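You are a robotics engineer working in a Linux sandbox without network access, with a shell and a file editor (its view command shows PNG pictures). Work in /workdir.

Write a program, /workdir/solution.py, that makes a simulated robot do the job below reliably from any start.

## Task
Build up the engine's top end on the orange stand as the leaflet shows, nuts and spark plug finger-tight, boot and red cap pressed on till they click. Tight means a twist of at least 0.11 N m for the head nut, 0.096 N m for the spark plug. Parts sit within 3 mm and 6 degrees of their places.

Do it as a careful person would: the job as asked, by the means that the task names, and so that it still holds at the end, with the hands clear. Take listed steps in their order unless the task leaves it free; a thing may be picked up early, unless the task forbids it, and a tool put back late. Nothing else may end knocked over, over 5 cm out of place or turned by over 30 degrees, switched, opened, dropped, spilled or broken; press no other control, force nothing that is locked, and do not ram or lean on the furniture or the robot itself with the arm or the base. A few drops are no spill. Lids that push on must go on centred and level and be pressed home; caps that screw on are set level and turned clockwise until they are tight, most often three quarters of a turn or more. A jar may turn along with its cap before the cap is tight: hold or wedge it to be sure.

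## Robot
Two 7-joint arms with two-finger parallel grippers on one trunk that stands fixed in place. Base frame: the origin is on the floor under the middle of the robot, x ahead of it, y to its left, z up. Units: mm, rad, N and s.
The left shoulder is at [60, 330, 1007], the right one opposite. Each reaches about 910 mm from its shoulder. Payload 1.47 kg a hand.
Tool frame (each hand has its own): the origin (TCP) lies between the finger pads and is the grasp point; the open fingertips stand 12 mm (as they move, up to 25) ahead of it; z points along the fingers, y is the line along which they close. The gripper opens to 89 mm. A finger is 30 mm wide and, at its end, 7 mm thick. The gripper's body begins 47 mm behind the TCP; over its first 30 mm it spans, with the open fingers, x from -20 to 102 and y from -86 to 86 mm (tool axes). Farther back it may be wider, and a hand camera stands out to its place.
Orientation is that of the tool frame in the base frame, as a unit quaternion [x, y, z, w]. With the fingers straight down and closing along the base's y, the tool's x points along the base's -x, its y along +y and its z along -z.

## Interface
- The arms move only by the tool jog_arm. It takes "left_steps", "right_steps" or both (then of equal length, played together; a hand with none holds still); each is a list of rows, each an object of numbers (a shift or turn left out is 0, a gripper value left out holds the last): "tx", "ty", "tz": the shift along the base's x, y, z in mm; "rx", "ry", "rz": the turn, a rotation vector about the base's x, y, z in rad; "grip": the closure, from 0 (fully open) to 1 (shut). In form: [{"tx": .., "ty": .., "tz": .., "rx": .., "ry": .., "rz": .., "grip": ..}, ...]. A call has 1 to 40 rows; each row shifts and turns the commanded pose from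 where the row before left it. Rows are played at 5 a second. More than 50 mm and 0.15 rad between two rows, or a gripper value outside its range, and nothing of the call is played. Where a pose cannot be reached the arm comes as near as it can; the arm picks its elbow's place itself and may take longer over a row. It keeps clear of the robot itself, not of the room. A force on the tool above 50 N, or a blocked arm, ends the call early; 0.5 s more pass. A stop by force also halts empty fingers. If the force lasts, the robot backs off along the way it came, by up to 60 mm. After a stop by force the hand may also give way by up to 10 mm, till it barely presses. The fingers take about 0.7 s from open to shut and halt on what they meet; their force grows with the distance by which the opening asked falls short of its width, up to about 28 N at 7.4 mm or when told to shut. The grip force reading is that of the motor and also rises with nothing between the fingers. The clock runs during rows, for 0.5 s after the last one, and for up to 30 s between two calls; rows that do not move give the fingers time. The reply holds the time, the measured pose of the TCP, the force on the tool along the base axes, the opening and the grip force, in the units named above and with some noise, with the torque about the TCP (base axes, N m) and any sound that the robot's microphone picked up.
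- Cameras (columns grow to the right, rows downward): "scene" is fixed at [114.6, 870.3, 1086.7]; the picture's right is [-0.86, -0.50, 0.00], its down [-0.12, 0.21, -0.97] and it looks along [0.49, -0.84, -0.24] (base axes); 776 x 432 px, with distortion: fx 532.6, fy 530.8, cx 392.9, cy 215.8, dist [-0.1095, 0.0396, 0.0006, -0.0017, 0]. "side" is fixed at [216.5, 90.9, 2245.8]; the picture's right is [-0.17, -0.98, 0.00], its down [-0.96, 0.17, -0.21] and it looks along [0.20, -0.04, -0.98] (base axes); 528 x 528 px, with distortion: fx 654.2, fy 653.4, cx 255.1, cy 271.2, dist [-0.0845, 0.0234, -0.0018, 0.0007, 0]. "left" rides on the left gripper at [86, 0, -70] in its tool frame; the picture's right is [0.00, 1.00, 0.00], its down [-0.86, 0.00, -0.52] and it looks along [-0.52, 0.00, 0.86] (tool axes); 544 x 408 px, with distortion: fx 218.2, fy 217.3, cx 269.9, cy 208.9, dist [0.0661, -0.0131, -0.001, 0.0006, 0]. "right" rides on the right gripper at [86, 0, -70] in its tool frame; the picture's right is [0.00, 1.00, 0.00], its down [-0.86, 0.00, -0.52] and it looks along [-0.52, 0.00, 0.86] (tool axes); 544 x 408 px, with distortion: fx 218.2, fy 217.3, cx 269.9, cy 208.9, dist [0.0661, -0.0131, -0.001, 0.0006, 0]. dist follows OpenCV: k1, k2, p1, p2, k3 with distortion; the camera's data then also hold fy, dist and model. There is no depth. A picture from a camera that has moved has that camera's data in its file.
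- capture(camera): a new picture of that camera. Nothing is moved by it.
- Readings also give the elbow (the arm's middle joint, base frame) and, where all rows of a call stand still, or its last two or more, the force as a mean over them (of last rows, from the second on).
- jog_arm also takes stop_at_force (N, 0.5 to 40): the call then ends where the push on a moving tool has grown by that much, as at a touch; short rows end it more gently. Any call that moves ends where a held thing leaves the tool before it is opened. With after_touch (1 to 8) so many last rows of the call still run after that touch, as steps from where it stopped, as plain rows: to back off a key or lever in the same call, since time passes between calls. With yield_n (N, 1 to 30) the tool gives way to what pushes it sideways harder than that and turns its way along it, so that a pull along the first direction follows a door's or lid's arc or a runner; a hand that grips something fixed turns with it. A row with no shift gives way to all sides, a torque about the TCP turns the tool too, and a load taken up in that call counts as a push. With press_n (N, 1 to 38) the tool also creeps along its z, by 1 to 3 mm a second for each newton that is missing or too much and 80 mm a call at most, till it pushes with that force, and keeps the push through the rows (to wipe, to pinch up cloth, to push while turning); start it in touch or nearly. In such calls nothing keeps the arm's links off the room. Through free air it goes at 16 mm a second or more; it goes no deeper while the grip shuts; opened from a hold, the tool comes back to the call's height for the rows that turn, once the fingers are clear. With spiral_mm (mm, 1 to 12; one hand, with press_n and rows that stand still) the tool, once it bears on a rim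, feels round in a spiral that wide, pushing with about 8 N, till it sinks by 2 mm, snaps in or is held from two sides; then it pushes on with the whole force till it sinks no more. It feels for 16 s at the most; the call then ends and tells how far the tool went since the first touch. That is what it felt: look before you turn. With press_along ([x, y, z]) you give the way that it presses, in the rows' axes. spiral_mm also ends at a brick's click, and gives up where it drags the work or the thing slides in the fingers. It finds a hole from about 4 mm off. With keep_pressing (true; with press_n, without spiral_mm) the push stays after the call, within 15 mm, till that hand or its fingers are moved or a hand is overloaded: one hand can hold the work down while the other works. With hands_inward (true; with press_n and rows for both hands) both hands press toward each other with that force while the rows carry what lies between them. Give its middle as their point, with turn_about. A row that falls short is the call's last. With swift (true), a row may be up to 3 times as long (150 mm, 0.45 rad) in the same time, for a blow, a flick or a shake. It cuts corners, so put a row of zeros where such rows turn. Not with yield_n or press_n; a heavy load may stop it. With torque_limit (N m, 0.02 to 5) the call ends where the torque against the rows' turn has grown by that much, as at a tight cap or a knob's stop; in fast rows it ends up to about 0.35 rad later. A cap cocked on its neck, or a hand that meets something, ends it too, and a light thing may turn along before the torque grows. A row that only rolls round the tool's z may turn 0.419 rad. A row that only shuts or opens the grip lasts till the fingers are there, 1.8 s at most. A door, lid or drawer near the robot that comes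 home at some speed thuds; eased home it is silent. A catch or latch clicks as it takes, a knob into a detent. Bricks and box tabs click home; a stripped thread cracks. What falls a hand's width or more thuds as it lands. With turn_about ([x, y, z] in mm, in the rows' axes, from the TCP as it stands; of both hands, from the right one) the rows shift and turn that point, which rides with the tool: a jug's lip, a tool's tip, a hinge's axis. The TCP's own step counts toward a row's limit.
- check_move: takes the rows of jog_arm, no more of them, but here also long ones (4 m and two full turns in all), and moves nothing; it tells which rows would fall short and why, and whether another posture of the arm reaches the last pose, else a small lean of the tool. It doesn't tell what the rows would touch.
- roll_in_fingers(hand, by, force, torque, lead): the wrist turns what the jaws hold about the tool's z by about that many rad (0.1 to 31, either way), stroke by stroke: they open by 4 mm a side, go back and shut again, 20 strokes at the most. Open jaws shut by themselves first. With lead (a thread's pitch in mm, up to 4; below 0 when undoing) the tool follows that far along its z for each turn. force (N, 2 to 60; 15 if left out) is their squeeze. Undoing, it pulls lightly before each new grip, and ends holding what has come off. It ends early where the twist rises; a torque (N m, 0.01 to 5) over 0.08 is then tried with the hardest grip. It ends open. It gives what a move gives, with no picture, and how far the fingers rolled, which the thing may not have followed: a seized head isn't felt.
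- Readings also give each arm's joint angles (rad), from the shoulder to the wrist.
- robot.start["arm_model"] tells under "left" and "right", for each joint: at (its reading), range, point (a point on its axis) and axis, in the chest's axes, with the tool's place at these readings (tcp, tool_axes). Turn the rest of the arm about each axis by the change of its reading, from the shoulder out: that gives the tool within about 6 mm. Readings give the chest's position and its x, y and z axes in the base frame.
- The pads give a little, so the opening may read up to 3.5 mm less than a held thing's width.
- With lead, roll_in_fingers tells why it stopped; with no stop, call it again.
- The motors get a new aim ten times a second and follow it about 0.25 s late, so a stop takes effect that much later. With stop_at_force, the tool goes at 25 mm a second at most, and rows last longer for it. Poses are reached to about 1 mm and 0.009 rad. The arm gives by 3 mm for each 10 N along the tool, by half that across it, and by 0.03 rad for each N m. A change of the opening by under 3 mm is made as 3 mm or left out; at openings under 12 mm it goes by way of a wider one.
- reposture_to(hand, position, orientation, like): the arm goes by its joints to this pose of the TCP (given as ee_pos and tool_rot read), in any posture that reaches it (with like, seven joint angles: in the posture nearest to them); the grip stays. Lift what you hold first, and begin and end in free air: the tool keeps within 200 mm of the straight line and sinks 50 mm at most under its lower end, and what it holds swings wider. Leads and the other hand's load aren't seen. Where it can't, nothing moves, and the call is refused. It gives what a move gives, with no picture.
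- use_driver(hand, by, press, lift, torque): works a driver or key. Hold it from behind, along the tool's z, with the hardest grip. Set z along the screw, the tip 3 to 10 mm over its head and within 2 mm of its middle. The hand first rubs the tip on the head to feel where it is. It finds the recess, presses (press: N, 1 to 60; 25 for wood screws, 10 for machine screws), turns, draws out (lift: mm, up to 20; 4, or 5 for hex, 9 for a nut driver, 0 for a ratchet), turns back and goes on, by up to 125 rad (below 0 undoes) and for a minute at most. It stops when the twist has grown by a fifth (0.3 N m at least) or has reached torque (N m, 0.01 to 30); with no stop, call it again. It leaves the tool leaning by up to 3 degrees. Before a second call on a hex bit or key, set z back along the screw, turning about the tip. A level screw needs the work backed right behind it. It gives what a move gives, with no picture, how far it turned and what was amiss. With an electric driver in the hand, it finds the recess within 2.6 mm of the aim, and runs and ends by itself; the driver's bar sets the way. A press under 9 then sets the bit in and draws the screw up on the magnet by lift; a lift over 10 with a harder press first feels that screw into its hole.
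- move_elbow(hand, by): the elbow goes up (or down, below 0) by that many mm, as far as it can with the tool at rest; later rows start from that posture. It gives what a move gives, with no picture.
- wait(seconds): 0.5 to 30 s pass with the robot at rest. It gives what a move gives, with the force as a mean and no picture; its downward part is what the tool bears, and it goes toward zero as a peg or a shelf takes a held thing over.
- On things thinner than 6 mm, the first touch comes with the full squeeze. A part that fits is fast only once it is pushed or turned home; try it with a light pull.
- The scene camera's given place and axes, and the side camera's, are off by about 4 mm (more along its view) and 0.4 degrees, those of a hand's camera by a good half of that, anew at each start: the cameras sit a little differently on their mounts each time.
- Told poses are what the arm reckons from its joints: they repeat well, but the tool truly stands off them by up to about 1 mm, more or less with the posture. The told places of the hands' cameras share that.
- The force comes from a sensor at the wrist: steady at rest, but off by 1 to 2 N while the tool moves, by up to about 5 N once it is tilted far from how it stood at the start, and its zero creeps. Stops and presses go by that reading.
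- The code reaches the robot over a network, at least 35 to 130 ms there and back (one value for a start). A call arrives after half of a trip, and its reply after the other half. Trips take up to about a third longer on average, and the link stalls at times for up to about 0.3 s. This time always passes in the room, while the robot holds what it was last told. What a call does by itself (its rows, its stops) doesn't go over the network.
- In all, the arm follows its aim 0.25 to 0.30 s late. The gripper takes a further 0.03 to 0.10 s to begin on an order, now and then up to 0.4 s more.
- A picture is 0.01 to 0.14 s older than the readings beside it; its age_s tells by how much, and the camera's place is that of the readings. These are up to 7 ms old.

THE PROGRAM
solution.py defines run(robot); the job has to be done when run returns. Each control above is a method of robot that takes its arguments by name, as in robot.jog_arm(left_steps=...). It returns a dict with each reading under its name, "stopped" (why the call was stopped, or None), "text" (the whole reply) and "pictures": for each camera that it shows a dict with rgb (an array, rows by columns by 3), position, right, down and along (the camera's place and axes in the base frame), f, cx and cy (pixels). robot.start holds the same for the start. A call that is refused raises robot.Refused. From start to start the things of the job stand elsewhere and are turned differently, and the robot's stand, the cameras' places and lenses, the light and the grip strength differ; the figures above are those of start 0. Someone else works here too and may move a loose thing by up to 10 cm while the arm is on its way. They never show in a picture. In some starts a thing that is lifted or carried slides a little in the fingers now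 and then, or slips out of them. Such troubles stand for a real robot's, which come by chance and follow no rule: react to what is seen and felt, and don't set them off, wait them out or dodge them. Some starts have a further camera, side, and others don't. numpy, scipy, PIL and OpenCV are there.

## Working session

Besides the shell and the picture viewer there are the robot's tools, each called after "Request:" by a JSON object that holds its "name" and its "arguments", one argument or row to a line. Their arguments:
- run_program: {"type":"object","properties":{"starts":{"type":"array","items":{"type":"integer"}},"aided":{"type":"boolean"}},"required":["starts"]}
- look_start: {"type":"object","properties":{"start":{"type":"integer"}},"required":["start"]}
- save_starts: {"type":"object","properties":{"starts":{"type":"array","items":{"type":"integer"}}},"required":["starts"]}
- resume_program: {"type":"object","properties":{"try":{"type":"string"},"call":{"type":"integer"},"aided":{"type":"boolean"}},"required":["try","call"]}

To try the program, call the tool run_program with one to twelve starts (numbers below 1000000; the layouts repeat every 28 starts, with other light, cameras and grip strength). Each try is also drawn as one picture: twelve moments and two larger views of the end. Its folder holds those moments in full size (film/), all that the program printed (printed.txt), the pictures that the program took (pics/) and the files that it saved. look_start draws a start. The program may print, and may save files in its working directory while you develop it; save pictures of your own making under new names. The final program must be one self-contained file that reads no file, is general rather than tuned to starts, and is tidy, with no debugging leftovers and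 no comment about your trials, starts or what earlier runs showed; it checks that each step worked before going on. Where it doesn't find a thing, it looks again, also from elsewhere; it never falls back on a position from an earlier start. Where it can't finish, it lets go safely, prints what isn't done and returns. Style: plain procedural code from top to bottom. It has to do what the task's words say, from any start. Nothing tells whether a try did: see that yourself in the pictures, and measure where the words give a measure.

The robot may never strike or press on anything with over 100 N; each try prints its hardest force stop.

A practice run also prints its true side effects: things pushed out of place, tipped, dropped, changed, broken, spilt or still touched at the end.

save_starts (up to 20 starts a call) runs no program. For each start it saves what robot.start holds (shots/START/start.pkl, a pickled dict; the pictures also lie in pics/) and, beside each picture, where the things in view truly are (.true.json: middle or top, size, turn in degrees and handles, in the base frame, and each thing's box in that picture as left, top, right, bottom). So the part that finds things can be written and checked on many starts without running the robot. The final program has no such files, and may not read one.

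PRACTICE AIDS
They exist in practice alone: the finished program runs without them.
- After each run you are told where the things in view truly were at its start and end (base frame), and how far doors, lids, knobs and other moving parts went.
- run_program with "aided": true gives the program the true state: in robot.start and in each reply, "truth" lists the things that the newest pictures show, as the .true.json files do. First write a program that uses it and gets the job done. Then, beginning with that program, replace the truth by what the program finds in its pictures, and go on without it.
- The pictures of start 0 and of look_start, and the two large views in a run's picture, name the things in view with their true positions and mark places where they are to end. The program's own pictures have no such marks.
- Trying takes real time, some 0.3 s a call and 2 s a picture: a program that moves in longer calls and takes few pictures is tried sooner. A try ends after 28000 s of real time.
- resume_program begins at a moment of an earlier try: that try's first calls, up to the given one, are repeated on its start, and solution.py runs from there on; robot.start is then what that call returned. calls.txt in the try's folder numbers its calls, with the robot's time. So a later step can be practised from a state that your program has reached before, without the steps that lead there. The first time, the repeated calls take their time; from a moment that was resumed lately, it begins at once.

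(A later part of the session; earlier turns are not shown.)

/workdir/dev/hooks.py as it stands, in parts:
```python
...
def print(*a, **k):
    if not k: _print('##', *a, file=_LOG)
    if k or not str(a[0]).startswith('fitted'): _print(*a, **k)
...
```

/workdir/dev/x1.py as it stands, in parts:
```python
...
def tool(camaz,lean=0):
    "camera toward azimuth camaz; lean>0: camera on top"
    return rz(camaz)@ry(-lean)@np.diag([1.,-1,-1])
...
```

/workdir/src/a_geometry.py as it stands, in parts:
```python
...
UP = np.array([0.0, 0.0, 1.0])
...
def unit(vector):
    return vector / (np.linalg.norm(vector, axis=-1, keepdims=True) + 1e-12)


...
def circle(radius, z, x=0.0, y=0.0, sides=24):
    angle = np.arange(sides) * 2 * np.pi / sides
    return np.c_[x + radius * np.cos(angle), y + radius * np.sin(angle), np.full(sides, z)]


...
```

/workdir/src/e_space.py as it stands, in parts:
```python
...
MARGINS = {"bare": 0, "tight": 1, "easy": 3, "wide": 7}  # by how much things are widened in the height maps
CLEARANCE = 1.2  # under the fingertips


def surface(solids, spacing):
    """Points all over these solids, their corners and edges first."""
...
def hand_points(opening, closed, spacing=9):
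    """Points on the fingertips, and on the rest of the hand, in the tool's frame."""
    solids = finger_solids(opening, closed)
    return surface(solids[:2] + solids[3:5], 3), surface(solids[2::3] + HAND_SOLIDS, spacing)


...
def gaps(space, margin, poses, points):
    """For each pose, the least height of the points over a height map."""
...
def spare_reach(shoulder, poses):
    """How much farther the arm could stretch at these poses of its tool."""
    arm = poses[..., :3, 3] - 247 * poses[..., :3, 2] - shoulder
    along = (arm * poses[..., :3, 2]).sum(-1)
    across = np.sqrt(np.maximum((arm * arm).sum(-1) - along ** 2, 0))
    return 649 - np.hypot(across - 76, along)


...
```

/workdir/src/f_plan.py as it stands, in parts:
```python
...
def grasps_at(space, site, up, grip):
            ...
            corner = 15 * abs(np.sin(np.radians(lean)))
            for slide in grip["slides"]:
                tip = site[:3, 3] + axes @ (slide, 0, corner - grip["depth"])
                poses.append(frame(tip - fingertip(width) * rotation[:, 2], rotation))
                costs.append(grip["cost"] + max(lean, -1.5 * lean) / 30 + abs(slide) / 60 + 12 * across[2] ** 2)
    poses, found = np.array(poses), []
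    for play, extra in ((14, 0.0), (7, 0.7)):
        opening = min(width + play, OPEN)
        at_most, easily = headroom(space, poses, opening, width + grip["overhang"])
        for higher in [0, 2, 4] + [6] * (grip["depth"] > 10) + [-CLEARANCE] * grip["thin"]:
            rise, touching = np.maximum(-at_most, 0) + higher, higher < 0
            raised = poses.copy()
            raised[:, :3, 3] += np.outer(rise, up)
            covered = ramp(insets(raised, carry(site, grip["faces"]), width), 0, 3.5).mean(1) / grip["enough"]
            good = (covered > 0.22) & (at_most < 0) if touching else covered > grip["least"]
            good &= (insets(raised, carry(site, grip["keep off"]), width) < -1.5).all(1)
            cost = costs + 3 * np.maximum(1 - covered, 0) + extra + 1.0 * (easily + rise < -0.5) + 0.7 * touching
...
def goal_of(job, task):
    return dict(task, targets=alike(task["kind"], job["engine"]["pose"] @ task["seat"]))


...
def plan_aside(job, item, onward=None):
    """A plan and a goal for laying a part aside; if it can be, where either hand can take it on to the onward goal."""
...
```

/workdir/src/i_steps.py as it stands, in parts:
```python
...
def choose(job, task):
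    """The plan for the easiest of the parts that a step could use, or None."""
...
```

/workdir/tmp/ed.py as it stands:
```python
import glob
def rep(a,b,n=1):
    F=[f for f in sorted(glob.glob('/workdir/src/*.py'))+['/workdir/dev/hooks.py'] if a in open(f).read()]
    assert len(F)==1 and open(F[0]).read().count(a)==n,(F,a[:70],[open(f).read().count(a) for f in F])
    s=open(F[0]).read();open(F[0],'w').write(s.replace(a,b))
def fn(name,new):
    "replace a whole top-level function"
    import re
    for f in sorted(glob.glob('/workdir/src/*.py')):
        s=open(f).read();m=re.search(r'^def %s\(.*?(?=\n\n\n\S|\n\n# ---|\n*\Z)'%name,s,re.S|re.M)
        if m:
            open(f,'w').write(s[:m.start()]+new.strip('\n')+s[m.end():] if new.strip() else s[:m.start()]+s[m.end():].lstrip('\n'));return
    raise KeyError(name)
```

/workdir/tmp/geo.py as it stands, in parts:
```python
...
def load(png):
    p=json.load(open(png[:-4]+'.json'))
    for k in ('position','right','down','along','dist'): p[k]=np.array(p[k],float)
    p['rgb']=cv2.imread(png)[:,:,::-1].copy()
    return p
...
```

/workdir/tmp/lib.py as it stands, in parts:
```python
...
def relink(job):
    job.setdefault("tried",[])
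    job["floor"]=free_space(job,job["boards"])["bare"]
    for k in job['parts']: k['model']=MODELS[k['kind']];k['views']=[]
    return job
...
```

```bash
cd /workdir/tmp; cat > e36.py <<'E'
from ed import *
fn('headroom','''def wrist_room(space, poses):
    """How far the wrist is over the things, in the posture in which it hangs lowest behind a level tool."""
    along, centres = poses[:, :3, 2], np.tile(np.eye(4), (len(poses), 1, 1))
    centres[:, :3, 3] = poses[:, :3, 3] - WRIST_BACK * along - WRIST_ASIDE * unit(UP - along * along[:, 2:])
    return np.where(along[:, 2] > -0.7, gaps(space, "wide", centres, WRIST_POINTS), np.inf)


def headroom(space, poses, opening, closed, slack=0):
    """How far the hand could sink from each pose: at most, and with room to spare round the fingers."""
    tips, rest = hand_points(opening, closed, 5 if slack else 9)
    body = np.minimum(gaps(space, "easy" if slack else "wide", poses, rest), wrist_room(space, poses) + 2 * slack) - 3
    return [np.minimum(gaps(space, margin, poses, tips) - CLEARANCE, body) for margin in ("tight", "easy")]
''')
rep('''CLEARANCE = 1.2  # under the fingertips
''','''CLEARANCE = 1.2  # under the fingertips
WRIST_BACK, WRIST_ASIDE = 247, 76  # where the wrist joint is from the TCP
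WRIST_POINTS = np.vstack([circle(radius, -np.sqrt(78 ** 2 - radius ** 2), sides=12) for radius in (15, 40, 65)])
''')
rep('- 247 * poses[..., :3, 2] - shoulder','- WRIST_BACK * poses[..., :3, 2] - shoulder')
rep('np.hypot(across - 76, along)','np.hypot(across - WRIST_ASIDE, along)')
E
python e36.py
cat > k2.py <<'E'
from lib import *
import lib
new=lib.wrist_room
for f in sorted(glob.glob('../runs/03[38]_start*/step*.pkl')):
    job=relink(pickle.load(open(f,'rb')));task=job['to do'][0]
    if task['kind'] not in('dowel','nut','plug','boot') or not any(p['kind']==task['kind'] for p in job['parts']): continue
    lib.wrist_room=new;b=choose(job,task)
    if b and b['cost']<3: continue
    lib.wrist_room=lambda s,p: np.full(len(p),np.inf);a=choose(job,task)
    if a and (not b or b['cost']>a['cost']+.3):
        lib.wrist_room=new;x=''
        if not b: x=[bool(plan_aside(job,it,goal_of(job,task))[0]) for it in job['parts'] if it['kind']==task['kind']]
        print(f[8:],task['kind'],'%.1f ln%.0f'%(a['cost'],np.degrees(np.arccos(-a['release'][2,2]))),b and '%.1f ln%.0f'%(b['cost'],np.degrees(np.arccos(-b['release'][2,2]))),x,flush=True)
E
time OMP_NUM_THREADS=1 python k2.py
```

```text
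033_start124/step16.pkl nut 3.7 ln105 None [True]
033_start127/step13.pkl nut 3.3 ln106 4.7 ln83 
033_start133/step05.pkl dowel 3.4 ln101 4.0 ln79 
033_start133/step16.pkl nut 1.5 ln98 None [True]
033_start134/step16.pkl nut 4.0 ln96 None [True]
real	1m26.787s
user	1m19.591s
sys	0m1.499s
```

```bash
cd /workdir; ls; wc -l src/*; cat src/a_geometry.py src/b_vision.py
```

```text
build.py
dev
pics
runs
shots
solution.py
src
start0
tmp
   114 src/a_geometry.py
   218 src/b_vision.py
   149 src/c_models.py
   325 src/d_find.py
   132 src/e_space.py
   404 src/f_plan.py
   159 src/g_motion.py
   291 src/h_look.py
   528 src/i_steps.py
  2320 total
"""Builds the engine's top end on its stand, in the leaflet's order.

Every thing is a small model of convex solids with a pose (a 4 x 4 matrix). The
hand cameras find the poses by laying the models' edges onto the pictures. A
height map of all that was found tells which grasps and ways are free.
Units: mm, N and s; angles in degrees unless they come from or go to the robot.
"""
import contextlib
import functools
import itertools

import cv2
import numpy as np
from scipy.ndimage import maximum_filter1d
from scipy.optimize import linprog
from scipy.spatial import ConvexHull
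from scipy.spatial.transform import Rotation, Slerp

HANDS = ("left", "right")
UP = np.array([0.0, 0.0, 1.0])
LEVEL = np.array([1.0, 1.0, 0.0])
DOWN = np.diag([1.0, -1.0, -1.0])  # the tool with its fingers down and its camera toward +x
OPEN = 89.0
GIVE = 0.5  # how far the hand draws back after a touch


class Failed(Exception):
    """A step can't be finished."""


class Missed(Exception):
    """One try at a step went wrong; it can be tried again."""


# ---------------------------------------------------------------- geometry

def unit(vector):
    return vector / (np.linalg.norm(vector, axis=-1, keepdims=True) + 1e-12)


def turn(axis, degrees):
    return Rotation.from_euler(axis, degrees, degrees=True).as_matrix()


def frame(place=(0, 0, 0), rotation=np.eye(3)):
    pose = np.eye(4)
    pose[:3, :3], pose[:3, 3] = rotation, place
    return pose


def shifted(pose, by):
    return frame(pose[:3, 3] + by, pose[:3, :3])


def apart(rotations, other):
    """The angles between rotations."""
    return np.degrees(np.arccos(np.clip(((rotations * other).sum((-1, -2)) - 1) / 2, -1, 1)))


def carry(pose, points):
    """Takes points from the pose's own axes to those in which the pose is given."""
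    return np.asarray(points, float) @ pose[:3, :3].T + pose[:3, 3]


def bearing(vector):
    return np.degrees(np.arctan2(vector[..., 1], vector[..., 0]))


def wrapped(degrees):
    return (degrees + 180) % 360 - 180


def heading(degrees):
    return np.array([np.cos(np.radians(degrees)), np.sin(np.radians(degrees)), 0.0])


def circle(radius, z, x=0.0, y=0.0, sides=24):
    angle = np.arange(sides) * 2 * np.pi / sides
    return np.c_[x + radius * np.cos(angle), y + radius * np.sin(angle), np.full(sides, z)]


def oblong(x0, x1, y0, y1, z, corner=0.0):
    """A level rectangle with rounded corners, anticlockwise."""
    centres = [(x1 - corner, y1 - corner), (x0 + corner, y1 - corner),
               (x0 + corner, y0 + corner), (x1 - corner, y0 + corner)]
    steps = (0, 30, 60, 90) if corner else (0,)
    return np.array([np.r_[centre, z] + corner * heading(90 * i + step)
                     for i, centre in enumerate(centres) for step in steps])


def solid(*outlines):
    """The convex body round the given outlines: its corners and its bounding planes."""
    corners = np.vstack(outlines)
    return {"corners": corners, "planes": np.unique(ConvexHull(corners).equations.round(3), axis=0)}


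def post(radius, z0, z1, x=0.0, y=0.0, sides=24):
    return solid(circle(radius, z0, x, y, sides), circle(radius, z1, x, y, sides))


def block(x0, x1, y0, y1, z0, z1, corner=0.0):
    return solid(oblong(x0, x1, y0, y1, z0, corner), oblong(x0, x1, y0, y1, z1, corner))


def rim(points, shade, depth=0.0, hole=False):
    """A level edge to look for. The shade lies inside it, or round it if it is a hole's."""
    points = points[::-1] if hole else points
    return {"from": points, "to": np.roll(points, -1, axis=0), "shade": shade, "depth": depth}


def outline(body, shade):
    """The silhouette of a solid, as an edge to look for."""
    return {"body": body, "shade": shade}

# ---------------------------------------------------------------- pictures

WOOD, BENCH = np.array([0.16, 0.25]), np.array([-0.23, -0.14])  # log(R/G), log(G/B) against grey


def ramp(values, low, high):
    return np.clip((values - low) / (high - low), 0, 1)


def log_colours(rgb):
    """Log brightness, log(R/G) and log(G/B) of each pixel."""
    logs = np.log(cv2.GaussianBlur(rgb.astype(np.float32), (0, 0), 0.6) + 8)
    return np.dstack([logs.mean(2), logs[..., 0] - logs[..., 1], logs[..., 1] - logs[..., 2]])


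def colour_cast(rgb):
    """A camera's brightness and cast, from the bench top in one of its pictures."""
    colours = log_colours(rgb)[:240].reshape(-1, 3)
    bench = colours[colours[:, 1] + colours[:, 2] < np.percentile(colours[:, 1] + colours[:, 2], 5) + 0.12]
    return np.median(bench, axis=0) - np.r_[-0.18, BENCH]


def shades(rgb, cast):
    """Maps of how much each pixel looks like each kind of surface, in hundredths."""
    light, red, yellow = np.moveaxis(log_colours(rgb) - cast, 2, 0)
    blurred = cv2.GaussianBlur(rgb.astype(np.float32), (0, 0), 0.6)
    burnt = blurred[..., 0] > 245  # overexposed wood is redder than it reads
    red[burnt] = np.maximum(red, np.minimum(yellow / WOOD[1], 1) * WOOD[0])[burnt]
    maps = {
        "warm": ramp(red, 0.2, 0.5),
        "red": np.minimum(ramp(red - yellow, 0.3, 0.6), ramp(-yellow, -0.3, -0.15)),
        "copper": np.minimum(ramp(red, 0.22, 0.42), ramp(yellow - red, -0.16, -0.04)),
        "green": np.minimum(ramp(-red, 0, 0.5), ramp(yellow, -0.05, 0.25)),
        "brass": np.minimum(ramp(yellow, 0.3, 0.62), ramp(yellow - red, 0.15, 0.4)),
        "grey": 1 - ramp(np.abs(red + yellow), 0.05, 0.35),
        "black": 1 - ramp(np.exp(light), 0.25, 0.7),
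        "yellow": 1.5 * ramp(yellow, -0.3, 0.7),
        "log light": light + 1.5,
        "light": ramp(np.exp(light), 0.2, 1.2),
        "wood": 1 - ramp(np.hypot(red - WOOD[0], yellow - WOOD[1]), 0.08, 0.2),
        "any": blurred / 100,
    }
    maps["bright grey"] = np.minimum(maps["grey"], 1 - maps["black"])
    maps["white"] = np.minimum(maps["grey"], ramp(light, -0.3, 0.1))
    return {name: np.clip(100 * values + 0.5, 0, 255).astype(np.uint8) for name, values in maps.items()}


def told_eye(picture):
    axes = np.array([picture["right"], picture["down"], picture["along"]], float).T
    return frame(picture["position"], Rotation.from_matrix(axes).as_matrix())


def make_view(picture, eye, cast, own=()):
    """A picture with its camera's pose and the robot's own parts that stand in it."""
    return {"eye": eye, "focal": np.array([picture["f"], picture["fy"]]),
            "centre": np.array([picture["cx"], picture["cy"]]), "dist": picture["dist"],
            "size": picture["rgb"].shape[1::-1], "shades": shades(picture["rgb"], cast),
            "gain": 150 / np.exp(cast[0]), "own": list(own)}


def pixels(view, points):
    local = (points - view["eye"][:3, 3]) @ view["eye"][:3, :3]
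    x, y = np.moveaxis(local[..., :2] / np.maximum(local[..., 2:], 1), -1, 0)
    k1, k2, p1, p2, k3 = view["dist"]
    r2 = np.minimum(x * x + y * y, 3)
    gain = 1 + r2 * (k1 + r2 * (k2 + r2 * k3))
    bent = np.stack([x * gain + 2 * p1 * x * y + p2 * (r2 + 2 * x * x),
                     y * gain + 2 * p2 * x * y + p1 * (r2 + 2 * y * y)], axis=-1)
    return bent * view["focal"] + view["centre"]


def in_picture(view, spots, margin=3):
    width, height = view["size"]
    return ((spots > margin) & (spots < [width - margin, height - 30 - margin])).all(-1)


def sample(hundredths, spots):
    x, y = np.moveaxis(np.clip(spots, -9, 4000).astype(np.float32), -1, 0)
    return cv2.remap(hundredths, x, y, cv2.INTER_LINEAR, borderMode=cv2.BORDER_REPLICATE) / np.float32(100)


def hidden(view, points, things):
    """Which points lie behind a solid of these things, as the camera sees them."""
    eye = view["eye"][:3, 3]
    rays = points - eye
    rays = rays - 3 * unit(rays)
    behind = np.zeros(len(points), bool)
    for thing in things:
        pose = thing["pose"]
        start, ways = (eye - pose[:3, 3]) @ pose[:3, :3], rays @ pose[:3, :3]
        for body in thing["model"]["solids"]:
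            gaps = body["planes"][:, :3] @ start + body["planes"][:, 3]
            rates = ways @ body["planes"][:, :3].T + 1e-9
            reach = -gaps / rates
            enters = np.where(rates < 0, reach, 0).max(1)
            behind |= np.maximum(enters, 0) < np.where(rates > 0, reach, 1).min(1, initial=1)
    return behind


def edge_points(view, model, pose, others):
    """Points on the model's edges that the view shows, with their direction and shade."""
    eye = carry(np.linalg.inv(pose), view["eye"][:3, 3])
    points, ways, names = [], [], []
    for edge in model["edges"]:
        if "body" in edge:
            corners = edge["body"]["corners"]
            spots = pixels(view, carry(pose, corners)).astype(np.float32)
            start = corners[cv2.convexHull(spots, clockwise=True, returnPoints=False).ravel()]
            end = np.roll(start, -1, axis=0)
        else:
            start, end = edge["from"], edge["to"]
            wall_shows = (np.cross(end - start, UP) * (eye - start)).sum(1) > 0
            drop = np.outer(wall_shows, UP) * edge["depth"]
            start, end = start - drop, end - drop
        lengths = np.linalg.norm(pixels(view, carry(pose, end)) - pixels(view, carry(pose, start)), axis=1)
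        lengths = np.minimum(lengths, 600) + 1e-6
        count = int(np.clip(lengths.sum() / 2.5, 8, 70))
        along = (np.arange(count) + 0.5) / count * lengths.sum()
        index = np.searchsorted(np.cumsum(lengths), along)
        share = 1 - (np.cumsum(lengths)[index] - along) / lengths[index]
        points.append(start[index] + share[:, None] * (end - start)[index])
        ways.append(unit(end - start)[index])
        names += [edge["shade"]] * count
    points, ways, names = np.vstack(points), np.vstack(ways), np.array(names)
    placed = carry(pose, points)
    shown = in_picture(view, pixels(view, placed))
    blockers = [{"model": model, "pose": pose}] + view["own"] + list(others)
    shown[shown] = ~hidden(view, placed[shown], blockers)
    return points[shown], ways[shown], names[shown], len(points)


def edge_offsets(view, spots, normals, names, span):
    """How far outward from each spot the picture's edge lies (px), and how clear it is."""
    steps = np.arange(-span - 1.5, span + 1.6, 0.5)
    lines = spots[:, None] + steps[:, None] * normals[:, None]
    falls = np.zeros((len(spots), len(steps) - 4))
    colours = view["gain"] * sample(view["shades"]["any"], lines)
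    contrast = np.abs(colours[:, :-4] - colours[:, 4:]).max(2)
    for name in set(names):
        chosen = names == name
        falls[chosen] = contrast[chosen] * (1.0 if name == "any" else 0.5 if name in ("warm", "yellow") else 0.0)
        if name != "any":
            values = sample(view["shades"][name], lines[chosen])
            falls[chosen] += values[:, :-4] - values[:, 4:]
    steps, rows = steps[2:-2], np.arange(len(spots))
    best = 1 + (falls * np.exp(-0.5 * (steps / span) ** 2))[:, 1:-1].argmax(1)
    before, at, after = (falls[rows, best + i] for i in (-1, 0, 1))
    between = np.clip((before - after) / np.minimum(2 * (before - 2 * at + after), -1e-6), -1, 1)
    return steps[best] + 0.5 * between, ramp(at, 0.03, 0.25)


def likeness(model, pose, views, others, shifts=np.zeros((1, 3))):
    """How well the model's marked surfaces have their shades, from 0 to 1, for each shift of its pose."""
    values = [np.full((len(shifts), 3), 0.7 if model["marks"] else 1.0)]
    for mark, view in itertools.product(model["marks"], views):
        points, normals = carry(pose, mark["points"]), mark["normals"] @ pose[:3, :3].T
        shown = (normals * unit(view["eye"][:3, 3] - points)).sum(1) > 0.25
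        shown &= in_picture(view, pixels(view, points)) & (normals[:, 2] > 0.7 if mark["upper"] else True)
        points = points[shown]
        points = points[~hidden(view, points, [{"model": model, "pose": pose}] + view["own"] + list(others))]
        if len(points):
            values.append(sample(view["shades"][mark["shade"]], pixels(view, points + shifts[:, None])))
    return np.hstack(values).mean(1)


def fit(model, guess, views, spread, others=(), spans=(6, 4, 3, 2, 2)):
    """Moves a model from the guessed pose onto its edges in the views.

    spread says how far off the guess may be: mm along and degrees about the base's axes.
    Returns the pose, the share of its edges that was found, and the share that was in sight.
    """
    firmness = 1 / np.r_[spread[:3], np.radians(spread[3:]), 0.4] ** 2
    middle = carry(guess, model["middle"])
    change, pose, score, in_sight = np.zeros(7), guess, 0.0, 0.0
    for round_, span in enumerate(spans):
        if round_ % 2 == 0:
            edges = [edge_points(view, model, pose, others) for view in views]
            in_sight = max(len(points) / total for points, _, _, total in edges)
        matrix, pull, found = np.diag(firmness), -firmness * change, []
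        for view, (points, ways, names, _) in zip(views, edges):
            if len(points) < 6:
                continue
            placed = carry(pose, points)
            spots = pixels(view, placed)
            slopes = np.stack([pixels(view, placed + axis) - spots for axis in np.eye(3)], axis=-1)
            tangents = unit(np.einsum("nij,nj->ni", slopes, ways @ pose[:3, :3].T))
            normals = np.c_[-tangents[:, 1], tangents[:, 0]]
            offsets, clear = edge_offsets(view, spots, normals, names, span)
            offsets -= change[6]
            shift = np.einsum("ni,nij->nj", normals, slopes)
            rows = np.c_[shift, np.cross(placed - middle - change[:3], shift), np.ones(len(spots))]
            weights = clear / (1 + (offsets / (0.35 * span)) ** 2) ** 2 * 4 / span
            matrix += rows.T @ (rows * weights[:, None])
            pull += rows.T @ (offsets * weights)
            found.append(clear * np.exp(-0.5 * (offsets / 0.8) ** 2))
        if not found:
            return guess, 0.0, 0.0
        change += np.linalg.solve(matrix, pull)
        rotation = Rotation.from_rotvec(change[3:6]).as_matrix() @ guess[:3, :3]
        pose = frame(middle + change[:3] - rotation @ model["middle"], rotation)
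        score = float(np.concatenate(found).mean())
    return pose, score * (0.3 + 0.7 * likeness(model, pose, views, others)[0]), in_sight


def true_mount(pictures, told, opening):
    """Where a hand camera truly sits in its tool's frame, from the open fingers in its pictures."""
    lines = np.array([[(14.9, -53.0, -8), (14.9, -53.0, -24)], [(14.9, -52.1, 9), (14.9, -52.1, -2)],
                      [(14.9, -48, 10.7), (14.9, -50.5, 10.7)], [(-10, -44.4, 10.6), (10, -44.4, 10.6)],
                      [(-14.4, -44.4, -21), (-14.4, -44.4, 7)]]) + [0, 44.4 - opening / 2, 0]
    lines = np.vstack([lines, lines[:, ::-1] * [1, -1, 1]])
    fingers = {"solids": [], "marks": [], "middle": told[:3, 3],
               "edges": [{"from": line[:1], "to": line[1:], "shade": "finger", "depth": 0} for line in lines]}
    blurred = np.mean([picture["rgb"] for picture in pictures], axis=0)
    view = make_view(dict(pictures[0], rgb=blurred), told, np.array([5.0, 0, 0]))
    view["shades"]["finger"] = 255 - view["shades"]["any"].mean(2)
    pose, score, _ = fit(fingers, np.eye(4), [view], [3, 3, 3, 0.06, 0.06, 0.1], spans=(14, 10, 6, 3, 2, 2))
    return np.linalg.inv(pose) @ told if score > 0.5 else told
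```

```bash
cd /workdir; cat src/c_models.py
```

```text
# ---------------------------------------------------------------- models
# A part's own frame: the origin is the middle of its underside as it is fitted, z is up.

STUDS = [(32, -32), (-32, 32), (32, 32), (-32, -32)]  # the first two take the dowels
BOARD = 9.0         # heights over the bench
PLATE = 12.0
DECK = 76.0
STUD_TOP = 167.0
NECK_TOP = 75.0
NECK = (0, -73)
GASKET = 1.4        # thicknesses
BARREL = 60.0
HEAD_PLATE = 14.0
HEAD = 25.5


def model(solids, edges=(), marks=()):
    corners = np.vstack([body["corners"] for body in solids])
    middle = np.array([0, 0, (corners[:, 2].min() + corners[:, 2].max()) / 2])
    return {"solids": solids, "edges": list(edges), "marks": list(marks), "middle": middle, "corners": corners}


def face_mark(points, shade, side=1):
    """Points of a level face that show a shade to a camera which sees that face."""
    return {"points": points, "normals": np.tile(UP * side, (len(points), 1)), "shade": shade, "upper": False}


def side_mark(radius, heights, shade):
    """Points round a shiny cylinder; only those on its upper side show the shade."""
    points = np.vstack([circle(radius, z, sides=12) for z in heights])
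    return {"points": points, "normals": unit(points * [1, 1, 0]), "shade": shade, "upper": True}


def sideways(radius, x0, x1, z):
    """A cylinder along x."""
    return solid(*[circle(radius, x, sides=16)[:, [2, 0, 1]] + [0, 0, z] for x in (x0, x1)])


def engine_model():
    studs = [solid(circle(3.8, DECK, x, y, 12), circle(3.8, STUD_TOP - 4.5, x, y, 12), circle(3, STUD_TOP, x, y, 12))
             for x, y in STUDS]
    solids = [block(-75, 75, -92, 62, 0, PLATE), block(-43, 43, -43, 43, PLATE, DECK, 8), post(23.5, DECK, 117),
              block(-24, 24, -92, -42, PLATE, 63), post(13, 63, NECK_TOP, *NECK),
              sideways(30, -54, 54, 42), sideways(6, -68, 68, 42)] + studs
    return model(solids, [rim(oblong(-43, 43, -43, 43, DECK, 8), "any")] + [outline(stud, "any") for stud in studs])


def gasket_model(shade):
    holes = [circle(26.5, GASKET)] + [circle(6.5, GASKET, x, y) for x, y in STUDS]
    return model([block(-43, 43, -43, 43, 0, GASKET, 10)],
                 [rim(oblong(-43, 43, -43, 43, GASKET, 10), shade, GASKET)]
                 + [rim(hole, shade, GASKET, hole=True) for hole in holes])


def barrel_model():
    port = sideways(13, 40, 58, 30)
    port_top = np.array([[x, y, 30 + np.sqrt(169 - y * y)] for x in (52, 54, 56) for y in (-8, -4, 0, 4, 8)])
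    holes = [circle(23.75, BARREL)] + [circle(radius, BARREL, *stud)
                                       for radius, stud in zip((6.2, 6.2, 4.5, 4.5), STUDS)]
    edges = [rim(oblong(-43.2, 43.2, -43.2, 43.2, BARREL, 10), "light")]
    return model([block(-43, 43, -43, 43, 0, BARREL, 10), block(-46, 46, -46, 46, 8, 53, 12), port],
                 edges + [rim(hole, "light", hole=True) for hole in holes], [face_mark(port_top, "grey")])


def head_model():
    plate = block(-47.7, 47.7, -47.7, 47.7, 0, HEAD_PLATE, 15)
    fins = [(x, 46.5, HEAD) for x in (-19, -9.5, 0, 9.5, 19)] + [(x, 17, HEAD - 2) for x in (-38, -28.3, 28.3, 38)]
    solids = [plate, post(13, HEAD_PLATE, HEAD)] + [block(x - 1.2, x + 1.2, -y, y, HEAD_PLATE, z) for x, y, z in fins]
    holes = [circle(5.2, HEAD)] + [circle(4.5, HEAD_PLATE, x, y) for x, y in STUDS]
    edges = [outline(plate, "any")] + [rim(hole, "light", hole=True) for hole in holes]
    edges += [rim(oblong(x - 1.2, x + 1.2, -y, y, z), "light") for x, y, z in fins if abs(x) > 15]
    return model(solids, edges, [face_mark(circle(9, HEAD), "grey")])


def round_model(profile, shade):
    """A convex turned part, from the radius, height and number of sides at each step of its profile."""
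    body = solid(*[circle(radius, z, sides=sides) for radius, z, sides in profile])
    return model([body], [outline(body, shade)])


def dowel_model():
    body = post(5.8, 0, 16)
    marks = [side_mark(5.8, (4, 8, 12), "bright grey")]
    for z, side in ((0, -1), (16, 1)):
        marks += [face_mark(circle(5.3, z, sides=12), "bright grey", side),
                  face_mark(circle(1.5, z, sides=12), "black", side)]
    return model([body], [outline(body, "any"), rim(circle(4, 16), "light", hole=True), rim(circle(4, 0), "light")],
                 marks)


def washer_model():
    return model([post(8.5, 0, 2)], [rim(circle(8.5, 2), "warm", 2), rim(circle(4.5, 2), "warm", hole=True)])


def plug_model():
    thread, ceramic, terminal = post(5, 0, 12), post(5.3, 28, 51), post(1.9, 51, 59.5)
    return model([thread, post(6.5, 12, 17.5), post(9.2, 17.5, 28, sides=6), ceramic, terminal],
                 [outline(body, "any") for body in (thread, ceramic, terminal)],
                 [side_mark(5.3, (33, 40, 47), "bright grey"), side_mark(5, (3, 8), "grey")])


def board_model(side, holders):
    """A parts board with two rails toward one side and its white holders (x, y, radius, height)."""
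    rails = [block(x - 3, x + 3, 76 * side - 39, 76 * side + 39, BOARD, BOARD + 8) for x in (41, 109)]
    posts = [post(radius, BOARD, BOARD + height, x, y, 12) for x, y, radius, height in holders]
    tops = np.array([[x, y, BOARD + height] for x, y, radius, height in holders if radius < 4])
    return model([block(-150, 150, -150, 150, 0, BOARD)] + rails + posts,
                 [rim(oblong(-150, 150, -150, 150, BOARD), "wood", BOARD)] + [outline(body, "grey") for body in posts],
                 [face_mark(tops, "white")])


BOARDS = [board_model(1, [(-45, y, 3.3, 5) for y in (80, 20, -40, -100)] + [(-108, -90, 9.5, 13)]),
          board_model(-1, [(x, y, radius, height) for y in (100, 40, -20, -80)
                           for x, radius, height in ((-100, 3.3, 5), (-35, 6.5, 8), (-35, 3.3, 12))])]

MODELS = {
    "engine": engine_model(),
    "barrel": barrel_model(),
    "head": head_model(),
    "base gasket": gasket_model("green"),
    "head gasket": gasket_model("warm"),
    "cap": round_model([(15.4, 0, 24), (15.4, 13.5, 24)], "warm"),
    "boot": round_model([(9.75, 0, 24), (9.75, 37, 24), (5.5, 44, 24)], "black"),
    "nut": round_model([(7.5, 0, 6), (7.5, 23, 6), (5, 26, 12), (2.5, 27.5, 12)], "yellow"),
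    "plug": plug_model(),
    "washer": washer_model(),
    "dowel": dowel_model(),
}


def fingertip(opening):
    """How far ahead of the TCP the fingertips stand."""
    return 12 + 55 * (np.sqrt(1 - ((opening / 2 - 8.98) / 55) ** 2) - 0.7644)


def finger_solids(opening, closed=None):
    """Both fingers at an opening, or the room they sweep as they close from there."""
    closed = closed or opening
    inner, half, tip = closed / 2, opening / 2, fingertip(closed)
    solids = [block(-15, 15, inner, half + 7.2, tip - 40, tip),
              block(-15, 15, inner, half + 13, tip - 40, tip - 9),
              solid(oblong(-15, 15, half, half + 20, tip - 38), oblong(-15, 15, 15, half + 40, tip - 60),
                    oblong(-15, 15, 15, half + 40, tip - 78))]
    return solids + [solid(body["corners"] * [1, -1, 1]) for body in solids]


HAND_SOLIDS = [block(-20, 20, -50, 50, -83, -47), block(-30, 30, -50, 50, -140, -86), post(46, -300, -135, sides=12),
               block(-56, -28, -25, 25, -127, -86), block(66, 106, -20, 20, -92, -50),
               solid(oblong(70, 95, -8, 8, -80), oblong(25, 45, -8, 8, -130))]
```

```bash
cd /workdir; cat src/d_find.py
```

```text
# ---------------------------------------------------------------- finding things

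# kind: the shade of its patch in a picture, the gaps to close in it (px), its height, its least and greatest length
WANTED = {
    "barrel": ("bright grey", 5, 69, 65, 125),
    "head": ("grey", 5, 28, 75, 135),
    "base gasket": ("green", 5, 16, 50, 260),
    "head gasket": ("copper", 5, 14, 50, 260),
    "cap": ("red", 1, 16, 22, 55),
    "boot": ("black", 1, 16, 18, 70),
    "nut": ("brass", 1, 12, 12, 65),
    "plug": ("grey", 1, 15, 15, 80),
    "washer": ("copper", 5, 18, 10, 26),
    "dowel": ("grey", 1, 18, 7, 32),
}
SHIFTS = np.array(list(itertools.product(range(-9, 10), range(-9, 10), [0])), float)
LEAST_SCORE = 0.25
SYMMETRY = {"barrel": 360, "head": 180, "base gasket": 90, "head gasket": 90}  # the other parts are round
LYING_RADIUS = {"boot": 9.75, "nut": 6.5, "plug": 8.0, "dowel": 6.0, "cap": 15.4}
BORES = {"nut": (5.3, 1.8), "cap": (14.0, 10.5)}  # radii on the rim of the open end and inside it


def thing(kind, pose, shape=None, score=1.0):
    return {"kind": kind, "pose": pose, "model": shape or MODELS[kind], "score": score}


def middle_of(item):
    return carry(item["pose"], item["model"]["middle"])


def footprint(view, items, grow=0):
    """The pixels that these things cover."""
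    mask = np.zeros(view["size"][::-1], np.uint8)
    for item in items:
        for body in item["model"]["solids"]:
            corners = carry(item["pose"], body["corners"])
            if ((corners - view["eye"][:3, 3]) @ view["eye"][:3, 2]).min() > 5:
                spots = np.clip(pixels(view, corners), -2000, 2000)
                cv2.fillConvexPoly(mask, cv2.convexHull(np.round(spots).astype(np.int32)), 1)
    return cv2.dilate(mask, np.ones((2 * grow + 1, 2 * grow + 1), np.uint8)) > 0


def on_level(view, spots, z):
    """Where the rays through these pixels meet a level plane."""
    lens = np.array([[view["focal"][0], 0, view["centre"][0]], [0, view["focal"][1], view["centre"][1]], [0, 0, 1]])
    flat = cv2.undistortPoints(spots.reshape(-1, 1, 2).astype(float), lens, np.array(view["dist"], float))[:, 0]
    rays = np.c_[flat, np.ones(len(flat))] @ view["eye"][:3, :3].T
    eye = view["eye"][:3, 3]
    return eye + rays * ((z - eye[2]) / np.minimum(rays[:, 2], -0.05))[:, None]


def patches(view, shade, z, known, closing):
    """The patches of a shade that no known thing explains: middle, length, width and direction on a level."""
    mask = view["shades"][shade] > 50
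    mask &= ~footprint(view, view["own"] + known, 1)
    mask[-30:] = False
    mask = cv2.morphologyEx(mask.astype(np.uint8), cv2.MORPH_CLOSE, np.ones((closing, closing), np.uint8))
    mask = cv2.morphologyEx(mask, cv2.MORPH_OPEN, np.ones((3, 3), np.uint8))
    found = []
    for contour in cv2.findContours(mask, cv2.RETR_EXTERNAL, cv2.CHAIN_APPROX_NONE)[0]:
        (x, y), (length, width), angle = cv2.minAreaRect(on_level(view, contour, z)[:, :2].astype(np.float32))
        if width > length:
            length, width, angle = width, length, angle + 90
        place = np.array([x, y, z])
        found.append({"place": place, "length": length, "width": width, "angle": angle,
                      "range": np.linalg.norm(place - view["eye"][:3, 3]), "view": view})
    return found


def on_plate(world, places):
    """Whether places are over the stand's plate."""
    local = carry(np.linalg.inv(world["engine"]["pose"]), places)
    return (np.abs(local[..., 0]) < 75) & (np.abs(local[..., 1] + 15) < 77)


def ground(world, place):
    """The height of the stand's plate, the board or the bench under a place."""
    on_board = any((np.abs(carry(np.linalg.inv(board["pose"]), place)[:2]) < 150).all() for board in world["boards"])
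    return world["bench"] + max(BOARD * on_board, PLATE * on_plate(world, place))


def standing(place, z, angle=0.0):
    return frame([place[0], place[1], z], turn("z", angle))


def lying(kind, place, z, angle, pitch=0.0):
    rotation = turn("z", angle) @ turn("y", 90 - pitch) @ turn("z", 30)
    return frame(np.r_[place[:2], z + LYING_RADIUS[kind]] - rotation @ MODELS[kind]["middle"], rotation)


def end_for_end(shape, pose):
    return pose @ frame(2 * shape["middle"], DOWN)


def leaning(kind, place, bench):
    """The poses of a round part that has slid half off a board."""
    rotations = [turn("z", angle) @ turn("y", 33) for angle in range(0, 360, 45)]
    return [frame(np.r_[place[:2], bench + 14] - rotation @ MODELS[kind]["middle"], rotation) for rotation in rotations]


def on_edge(place, floor):
    """The poses of a washer that leans on something."""
    return [frame(np.r_[place[:2], floor + 7], turn("z", angle) @ turn("y", 55)) for angle in range(0, 360, 60)]


@functools.lru_cache(None)
def underside(kind):
    """Points on the underside of a flat part, round its hollow middle."""
    planes = MODELS[kind]["solids"][0]["planes"]
    points = np.array(list(itertools.product(range(-48, 49, 2), range(-48, 49, 2), [0.5])))
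    return points[(points @ planes[:, :3].T + planes[:, 3] < 0).all(1) & (np.hypot(*points.T[:2]) > 26)]


def settled(world, kind, pose):
    """The pose of a flat part, tipped and lowered till it rests on the boards and their holders."""
    level, points = standing(pose[:3, 3], 0, bearing(pose[:3, 0])), underside(kind)
    cells = np.clip(np.rint(carry(level, points)[:, :2]), world["low"], world["high"] - 1) - world["low"]
    heights = np.maximum(world["floor"][tuple(cells.astype(int).T)],
                         world["bench"] + PLATE * on_plate(world, carry(level, points)))
    z, *slope = linprog([1, 0, 0], -np.c_[np.ones(len(points)), points[:, :2]], -heights, bounds=(None, None)).x
    return level @ frame(UP * z, Rotation.from_rotvec([slope[1], -slope[0], 0]).as_matrix())


def guesses(world, kind, patch):
    """The poses that a patch could stand for, each with how far off it may be."""
    place, angle = patch["place"], patch["angle"]
    floor = ground(world, place)
    floors = sorted({floor, *(ground(world, place + 20 * heading(way)) for way in range(0, 360, 45))})
    by_an_edge = len(floors) > 1
    upright, loose = [8, 8, 1.5, 0.5, 0.5, 1], [8, 8, 3, 12, 12, 15]
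    if kind in ("barrel", "head"):
        poses = [standing(place, floor, angle + turned) for turned in range(0, SYMMETRY[kind], 90)]
        poses += [pose for pose in (settled(world, kind, pose) for pose in poses) if pose[2, 2] < 0.998]
        return [(pose, [10, 10, 3, 5, 5, 10]) for pose in poses]
    if kind.endswith("gasket"):
        pose = standing(place, place[2], angle)
        return [(pose, [10, 10, 6, 8, 8, 10]), (settled(world, kind, pose), [10, 10, 0.1, 0.2, 0.2, 10])]
    if kind == "washer":
        steep = [(pose, [6, 6, 1.5, 25, 25, 25]) for pose in on_edge(place, floor) if patch["length"] > 1.3 * patch["width"]]
        return [(standing(place, floor + lift), [6, 6, 1.5, 3, 3, 1]) for lift in (8, 0)] + steep
    result = [(standing(place, z), upright) for z in floors]
    if kind == "cap":
        result += [(pose, loose) for pose in leaning(kind, place, world["bench"]) if by_an_edge]
        result += [(lying(kind, place, floor, angle + turned), upright[:5] + [20]) for turned in (0, 45, 90, 135)]
        return result + [(end_for_end(MODELS[kind], pose), spread) for pose, spread in result]
    if kind == "dowel":
        return result + [(lying(kind, place, floor, angle + turned), loose)
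                         for turned in (0, 45, 90, 135) if patch["width"] > 7]
    spare = abs(patch["length"] - 2 * MODELS[kind]["middle"][2]) / 2
    rests = [(z, 0) for z in floors] + [(world["bench"] + 5, pitch) for pitch in (-25, 25) if by_an_edge]
    for along, (z, pitch), turned in itertools.product((0,) if spare < 6 else (-spare, 0, spare), rests, (0, 180)):
        result.append((lying(kind, place + along * heading(angle), z, angle + turned, pitch), loose))
    return result


def covering(shade, patch, views, bench):
    """The poses, at any height and tilt, in which a gasket best covers its shade in the views."""
    chance, eye = np.random.default_rng(0), patch["view"]["eye"][:3, 3]
    face = np.vstack([circle(31, 0, sides=12), oblong(-39, 39, -39, 39, 0, 12), circle(38, 0, sides=8)])
    beside = np.vstack([circle(19, 0, sides=8), oblong(-50, 50, -50, 50, 0, 25)])
    shares = (eye[2] - bench - chance.uniform(0, STUD_TOP, 4000)) / (eye[2] - patch["place"][2])
    places = eye + np.outer(shares, patch["place"] - eye)
    turns = Rotation.from_euler("zyz", chance.uniform(0, (90, 90, 360), (4000, 3)), degrees=True)
    for spread in (12, 8, 5, 3):
        places = places + chance.normal(0, spread, places.shape)
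        turns = Rotation.from_rotvec(chance.normal(0, spread / 50, places.shape)) * turns
        inner, outer = (sum(sample(view["shades"][shade], pixels(view, points @ turns.inv().as_matrix() + places[:, None]))
                            for view in views).mean(1) for points in (face, beside))
        best = np.tile(np.argsort(outer - inner)[:40], 25)
        places, turns = places[best], turns[best]
    return [frame(place, rotation if rotation[2, 2] > 0 else rotation @ DOWN)
            for place, rotation in zip(places[:6], turns.as_matrix())]


def views_of(views, place, most=4):
    """The nearest views that have this place in their picture."""
    place = np.asarray(place, float)[None]
    seeing = [view for view in views
              if in_picture(view, pixels(view, place))[0] and not hidden(view, place, view["own"])[0]]
    return sorted(seeing, key=lambda view: np.linalg.norm(view["eye"][:3, 3] - place))[:most]


def neighbours(items, place, within=170):
    return [item for item in items if np.linalg.norm((middle_of(item) - place)[:2]) < within]


def bore_sign(view, kind, pose):
    """From -1 to 1, whether a part's open end shows dark inside its rim; 0 if that end faces away."""
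    if pose[:3, 2] @ unit(view["eye"][:3, 3] - pose[:3, 3]) > -0.1:
        return 0.0
    ring, bore = (sample(view["shades"]["log light"],
                         pixels(view, carry(pose, [circle(radius, z, sides=12) for z in (-1, 0, 1)])))
                  for radius in BORES[kind])
    if kind == "cap":
        return float(np.clip(5 * np.percentile(ring - bore, 70, axis=1).max() - 2.5, -0.3, 1))
    return float(np.clip(4 * (np.percentile(ring, 40, axis=1) - bore.mean(1)).max() - 1, -1, 1))


def odds(world, kind, pose, views):
    """What speaks for or against a pose of a loose part, apart from its edges."""
    middle = carry(pose, MODELS[kind]["middle"])
    heights = [middle[2] - ground(world, middle + 2 * heading(way)) for way in range(0, 360, 90)]
    if max(heights) < 0.3:
        return -1.0
    if kind in ("nut", "plug", "boot") and abs(pose[2, 2]) > 0.8:
        return -0.15 * (max(heights) < DECK)
    floating = kind in LYING_RADIUS and abs(pose[2, 2]) < 0.02 and min(heights) > LYING_RADIUS[kind] + 4
    open_end = np.mean([bore_sign(view, kind, pose) for view in views]) if kind in BORES else 0.0
    return 0.15 * open_end - 0.1 * floating


def detect(world, kind, views, known, count):
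    """Up to so many things of a kind in the views, the surest first."""
    shade, closing, height, shortest, longest = WANTED[kind]
    masked = known + (holders(world) if kind in ("dowel", "plug") else [])
    if shade in ("green", "copper"):  # nothing on the engine has these shades
        masked = [item for item in known if item["kind"] != "engine" or kind == "washer"]
    seeds = [patch for view in views
             for patch in patches(view, shade, world["bench"] + height, masked, closing)
             if shortest < patch["length"] < longest and patch["range"] < 430]
    found, tried = [], []
    for patch in sorted(seeds, key=lambda patch: patch["range"]):
        place = patch["place"]
        if sum(np.linalg.norm(place - other) < 10 for other in tried) >= 2:
            continue
        if any(np.linalg.norm((middle_of(item) - place)[:2]) < 9 and item["score"] > 0.7 for item in found):
            continue
        tried.append(place)
        seeing, near = views_of(views, place, 3) or [patch["view"]], neighbours(known, place)
        options, spans = guesses(world, kind, patch), (6, 5, 4, 3, 2, 2)
        if kind.endswith("gasket"):
            seeing = seeing + [view for view in [patch["view"]] if not any(view is other for other in seeing)]
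            options += [(pose, [6, 6, 6, 10, 10, 10]) for pose in covering(shade, patch, seeing, world["bench"])]
            spans = (14, 10, 8, 6, 4, 3, 2, 2)
        for guess, spread in options:
            if kind in ("dowel", "plug"):
                match = likeness(MODELS[kind], guess, seeing, near, SHIFTS) - 0.005 * np.linalg.norm(SHIFTS, axis=1)
                guess, spans = shifted(guess, SHIFTS[match.argmax()]), spans[-3:]
            pose, score, in_sight = fit(MODELS[kind], guess, seeing, spread, near, spans)
            if in_sight > 0.3:
                found.append(dict(thing(kind, pose, score=score), rank=score + odds(world, kind, pose, seeing)))
    kept = []
    for item in sorted(found, key=lambda item: -item["rank"]):
        alone = all(np.linalg.norm(middle_of(item) - middle_of(other)) > 11 for other in kept)
        if alone and len(kept) < count and item["score"] > LEAST_SCORE:
            kept.append(item)
    return kept


def top_map(views, shade, z, low, high, known):
    """A shade on a level plane, 1 mm a cell, as most of the views that see each cell have it."""
    grid = np.dstack(np.meshgrid(np.arange(low[0], high[0], 4.0), np.arange(low[1], high[1], 4.0), [z], indexing="ij"))
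    size = (4 * grid.shape[1], 4 * grid.shape[0])
    total, weight = np.zeros(size[::-1], np.float32), np.zeros(size[::-1], np.float32)
    for view in views:
        spots = cv2.resize(pixels(view, grid + [1.5, 1.5, 0]).astype(np.float32), size)
        free = ~footprint(view, view["own"] + known, 1)
        seen = in_picture(view, spots) * sample(free * np.uint8(100), spots)
        total += seen * sample(view["shades"][shade], spots)
        weight += seen
    return total / np.maximum(weight, 0.5), weight > 0.5


def find_engine(shape, views, bench, low, high):
    """The engine's pose and its score, from the orange plate that shows round it."""
    orange = np.max([top_map([view], "warm", bench + PLATE, low, high, [])[0] for view in views], axis=0)[::4, ::4]
    cells = np.dstack(np.meshgrid(*[np.arange(-140, 141, 4.0)] * 2, [0], indexing="ij"))
    matches = []
    for angle in range(0, 360, 5):
        x, y, _ = np.moveaxis(cells @ turn("z", angle), 2, 0)
        inside = (np.abs(x) < 75) & (np.abs(y + 15) < 77)
        covered = ((np.abs(x) < 50) & (np.abs(y) < 43)) | ((np.abs(x) < 24) & (y < 0))
        template = np.where(inside & ~covered, 1, -1 * ((np.abs(x) < 95) & (np.abs(y + 15) < 97)))
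        match = cv2.filter2D(orange, -1, template.astype(np.float32), borderType=cv2.BORDER_CONSTANT)
        matches.append((match.max(), angle, low + 4 * np.array(np.unravel_index(match.argmax(), match.shape))))
    plate = rim(oblong(-74.5, 74.5, -91.5, 61.5, PLATE), "warm", PLATE)
    shape = dict(shape, edges=shape["edges"] + [plate])
    fits = [fit(shape, frame(np.r_[place, bench], turn("z", angle)), views, [10, 10, 3, 0.1, 0.1, 6],
                spans=(10, 8, 6, 4, 3, 2, 2))[:2]
            for _, angle, place in sorted(matches, key=lambda match: -match[0])[:8]]
    return max(fits, key=lambda result: result[1])


def find_boards(views, engine, low, high):
    """The two parts boards."""
    bench = engine["pose"][2, 3]
    wood, _ = top_map(views, "wood", bench + BOARD, low, high, [engine])
    mask = cv2.morphologyEx((wood > 0.5).astype(np.uint8), cv2.MORPH_OPEN, np.ones((9, 9), np.uint8))
    boards = []
    for contour in cv2.findContours(mask, cv2.RETR_EXTERNAL, cv2.CHAIN_APPROX_NONE)[0]:
        place, sides, angle = cv2.minAreaRect((contour[:, 0, ::-1] + low).astype(np.float32))
        if not 250 < min(sides) <= max(sides) < 360:
            continue
        seeing = views_of(views, np.r_[place, bench], 5) or views
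        pose = fit(dict(BOARDS[0], edges=BOARDS[0]["edges"][:1]), standing(place, bench, angle), seeing,
                   [15, 15, 0.3, 0.05, 0.05, 4], [engine], (14, 8, 4, 2))[0]
        ways = [(shape, pose @ frame(rotation=turn("z", turned))) for shape in BOARDS for turned in range(0, 360, 90)]
        shape, pose = max(ways, key=lambda way: likeness(*way, seeing, [engine])[0])
        pose, score, _ = fit(shape, pose, seeing, [2, 2, 0.3, 0.05, 0.05, 1], [engine], (3, 2))
        boards.append(thing("board", standing(pose[:3, 3], bench, bearing(pose[:3, 0])), shape, score))
    return sorted(boards, key=lambda board: -board["score"])[:2]


def holders(world):
    """The white pins and sockets on the boards, which could be taken for small parts."""
    return [thing("holders", board["pose"], model(board["model"]["solids"][3:])) for board in world["boards"]]


def find_clutter(world, views, known):
    """Blocks round what else is on the bench: low ones for coloured things, a slope for the leaflet."""
    low, high, bench = world["low"], world["high"], world["bench"]
    clutter = []
    for shade, closing in (("brass", 9), ("white", 31)):
        mask = (top_map(views, shade, bench + 5, low, high, known)[0] > 0.5).astype(np.uint8)
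        mask = cv2.morphologyEx(cv2.erode(mask, np.ones((3, 3))), cv2.MORPH_CLOSE, np.ones((closing, closing)))
        for contour in cv2.findContours(mask, cv2.RETR_EXTERNAL, cv2.CHAIN_APPROX_SIMPLE)[0]:
            base = np.c_[contour[:, 0, ::-1] + low, np.full(len(contour), bench)]
            if cv2.contourArea(contour) < 1500:
                continue
            if shade == "brass":
                clutter.append(thing("rag", np.eye(4), model([solid(base, base + 60 * UP)])))
            elif base[:, 0].min() > world["engine"]["pose"][0, 3] + 90 and np.ptp(base[:, 1]) > 120:
                clutter.append(thing("leaflet", np.eye(4), model([solid(base, base + [60, 0, 270])])))
    return clutter
```

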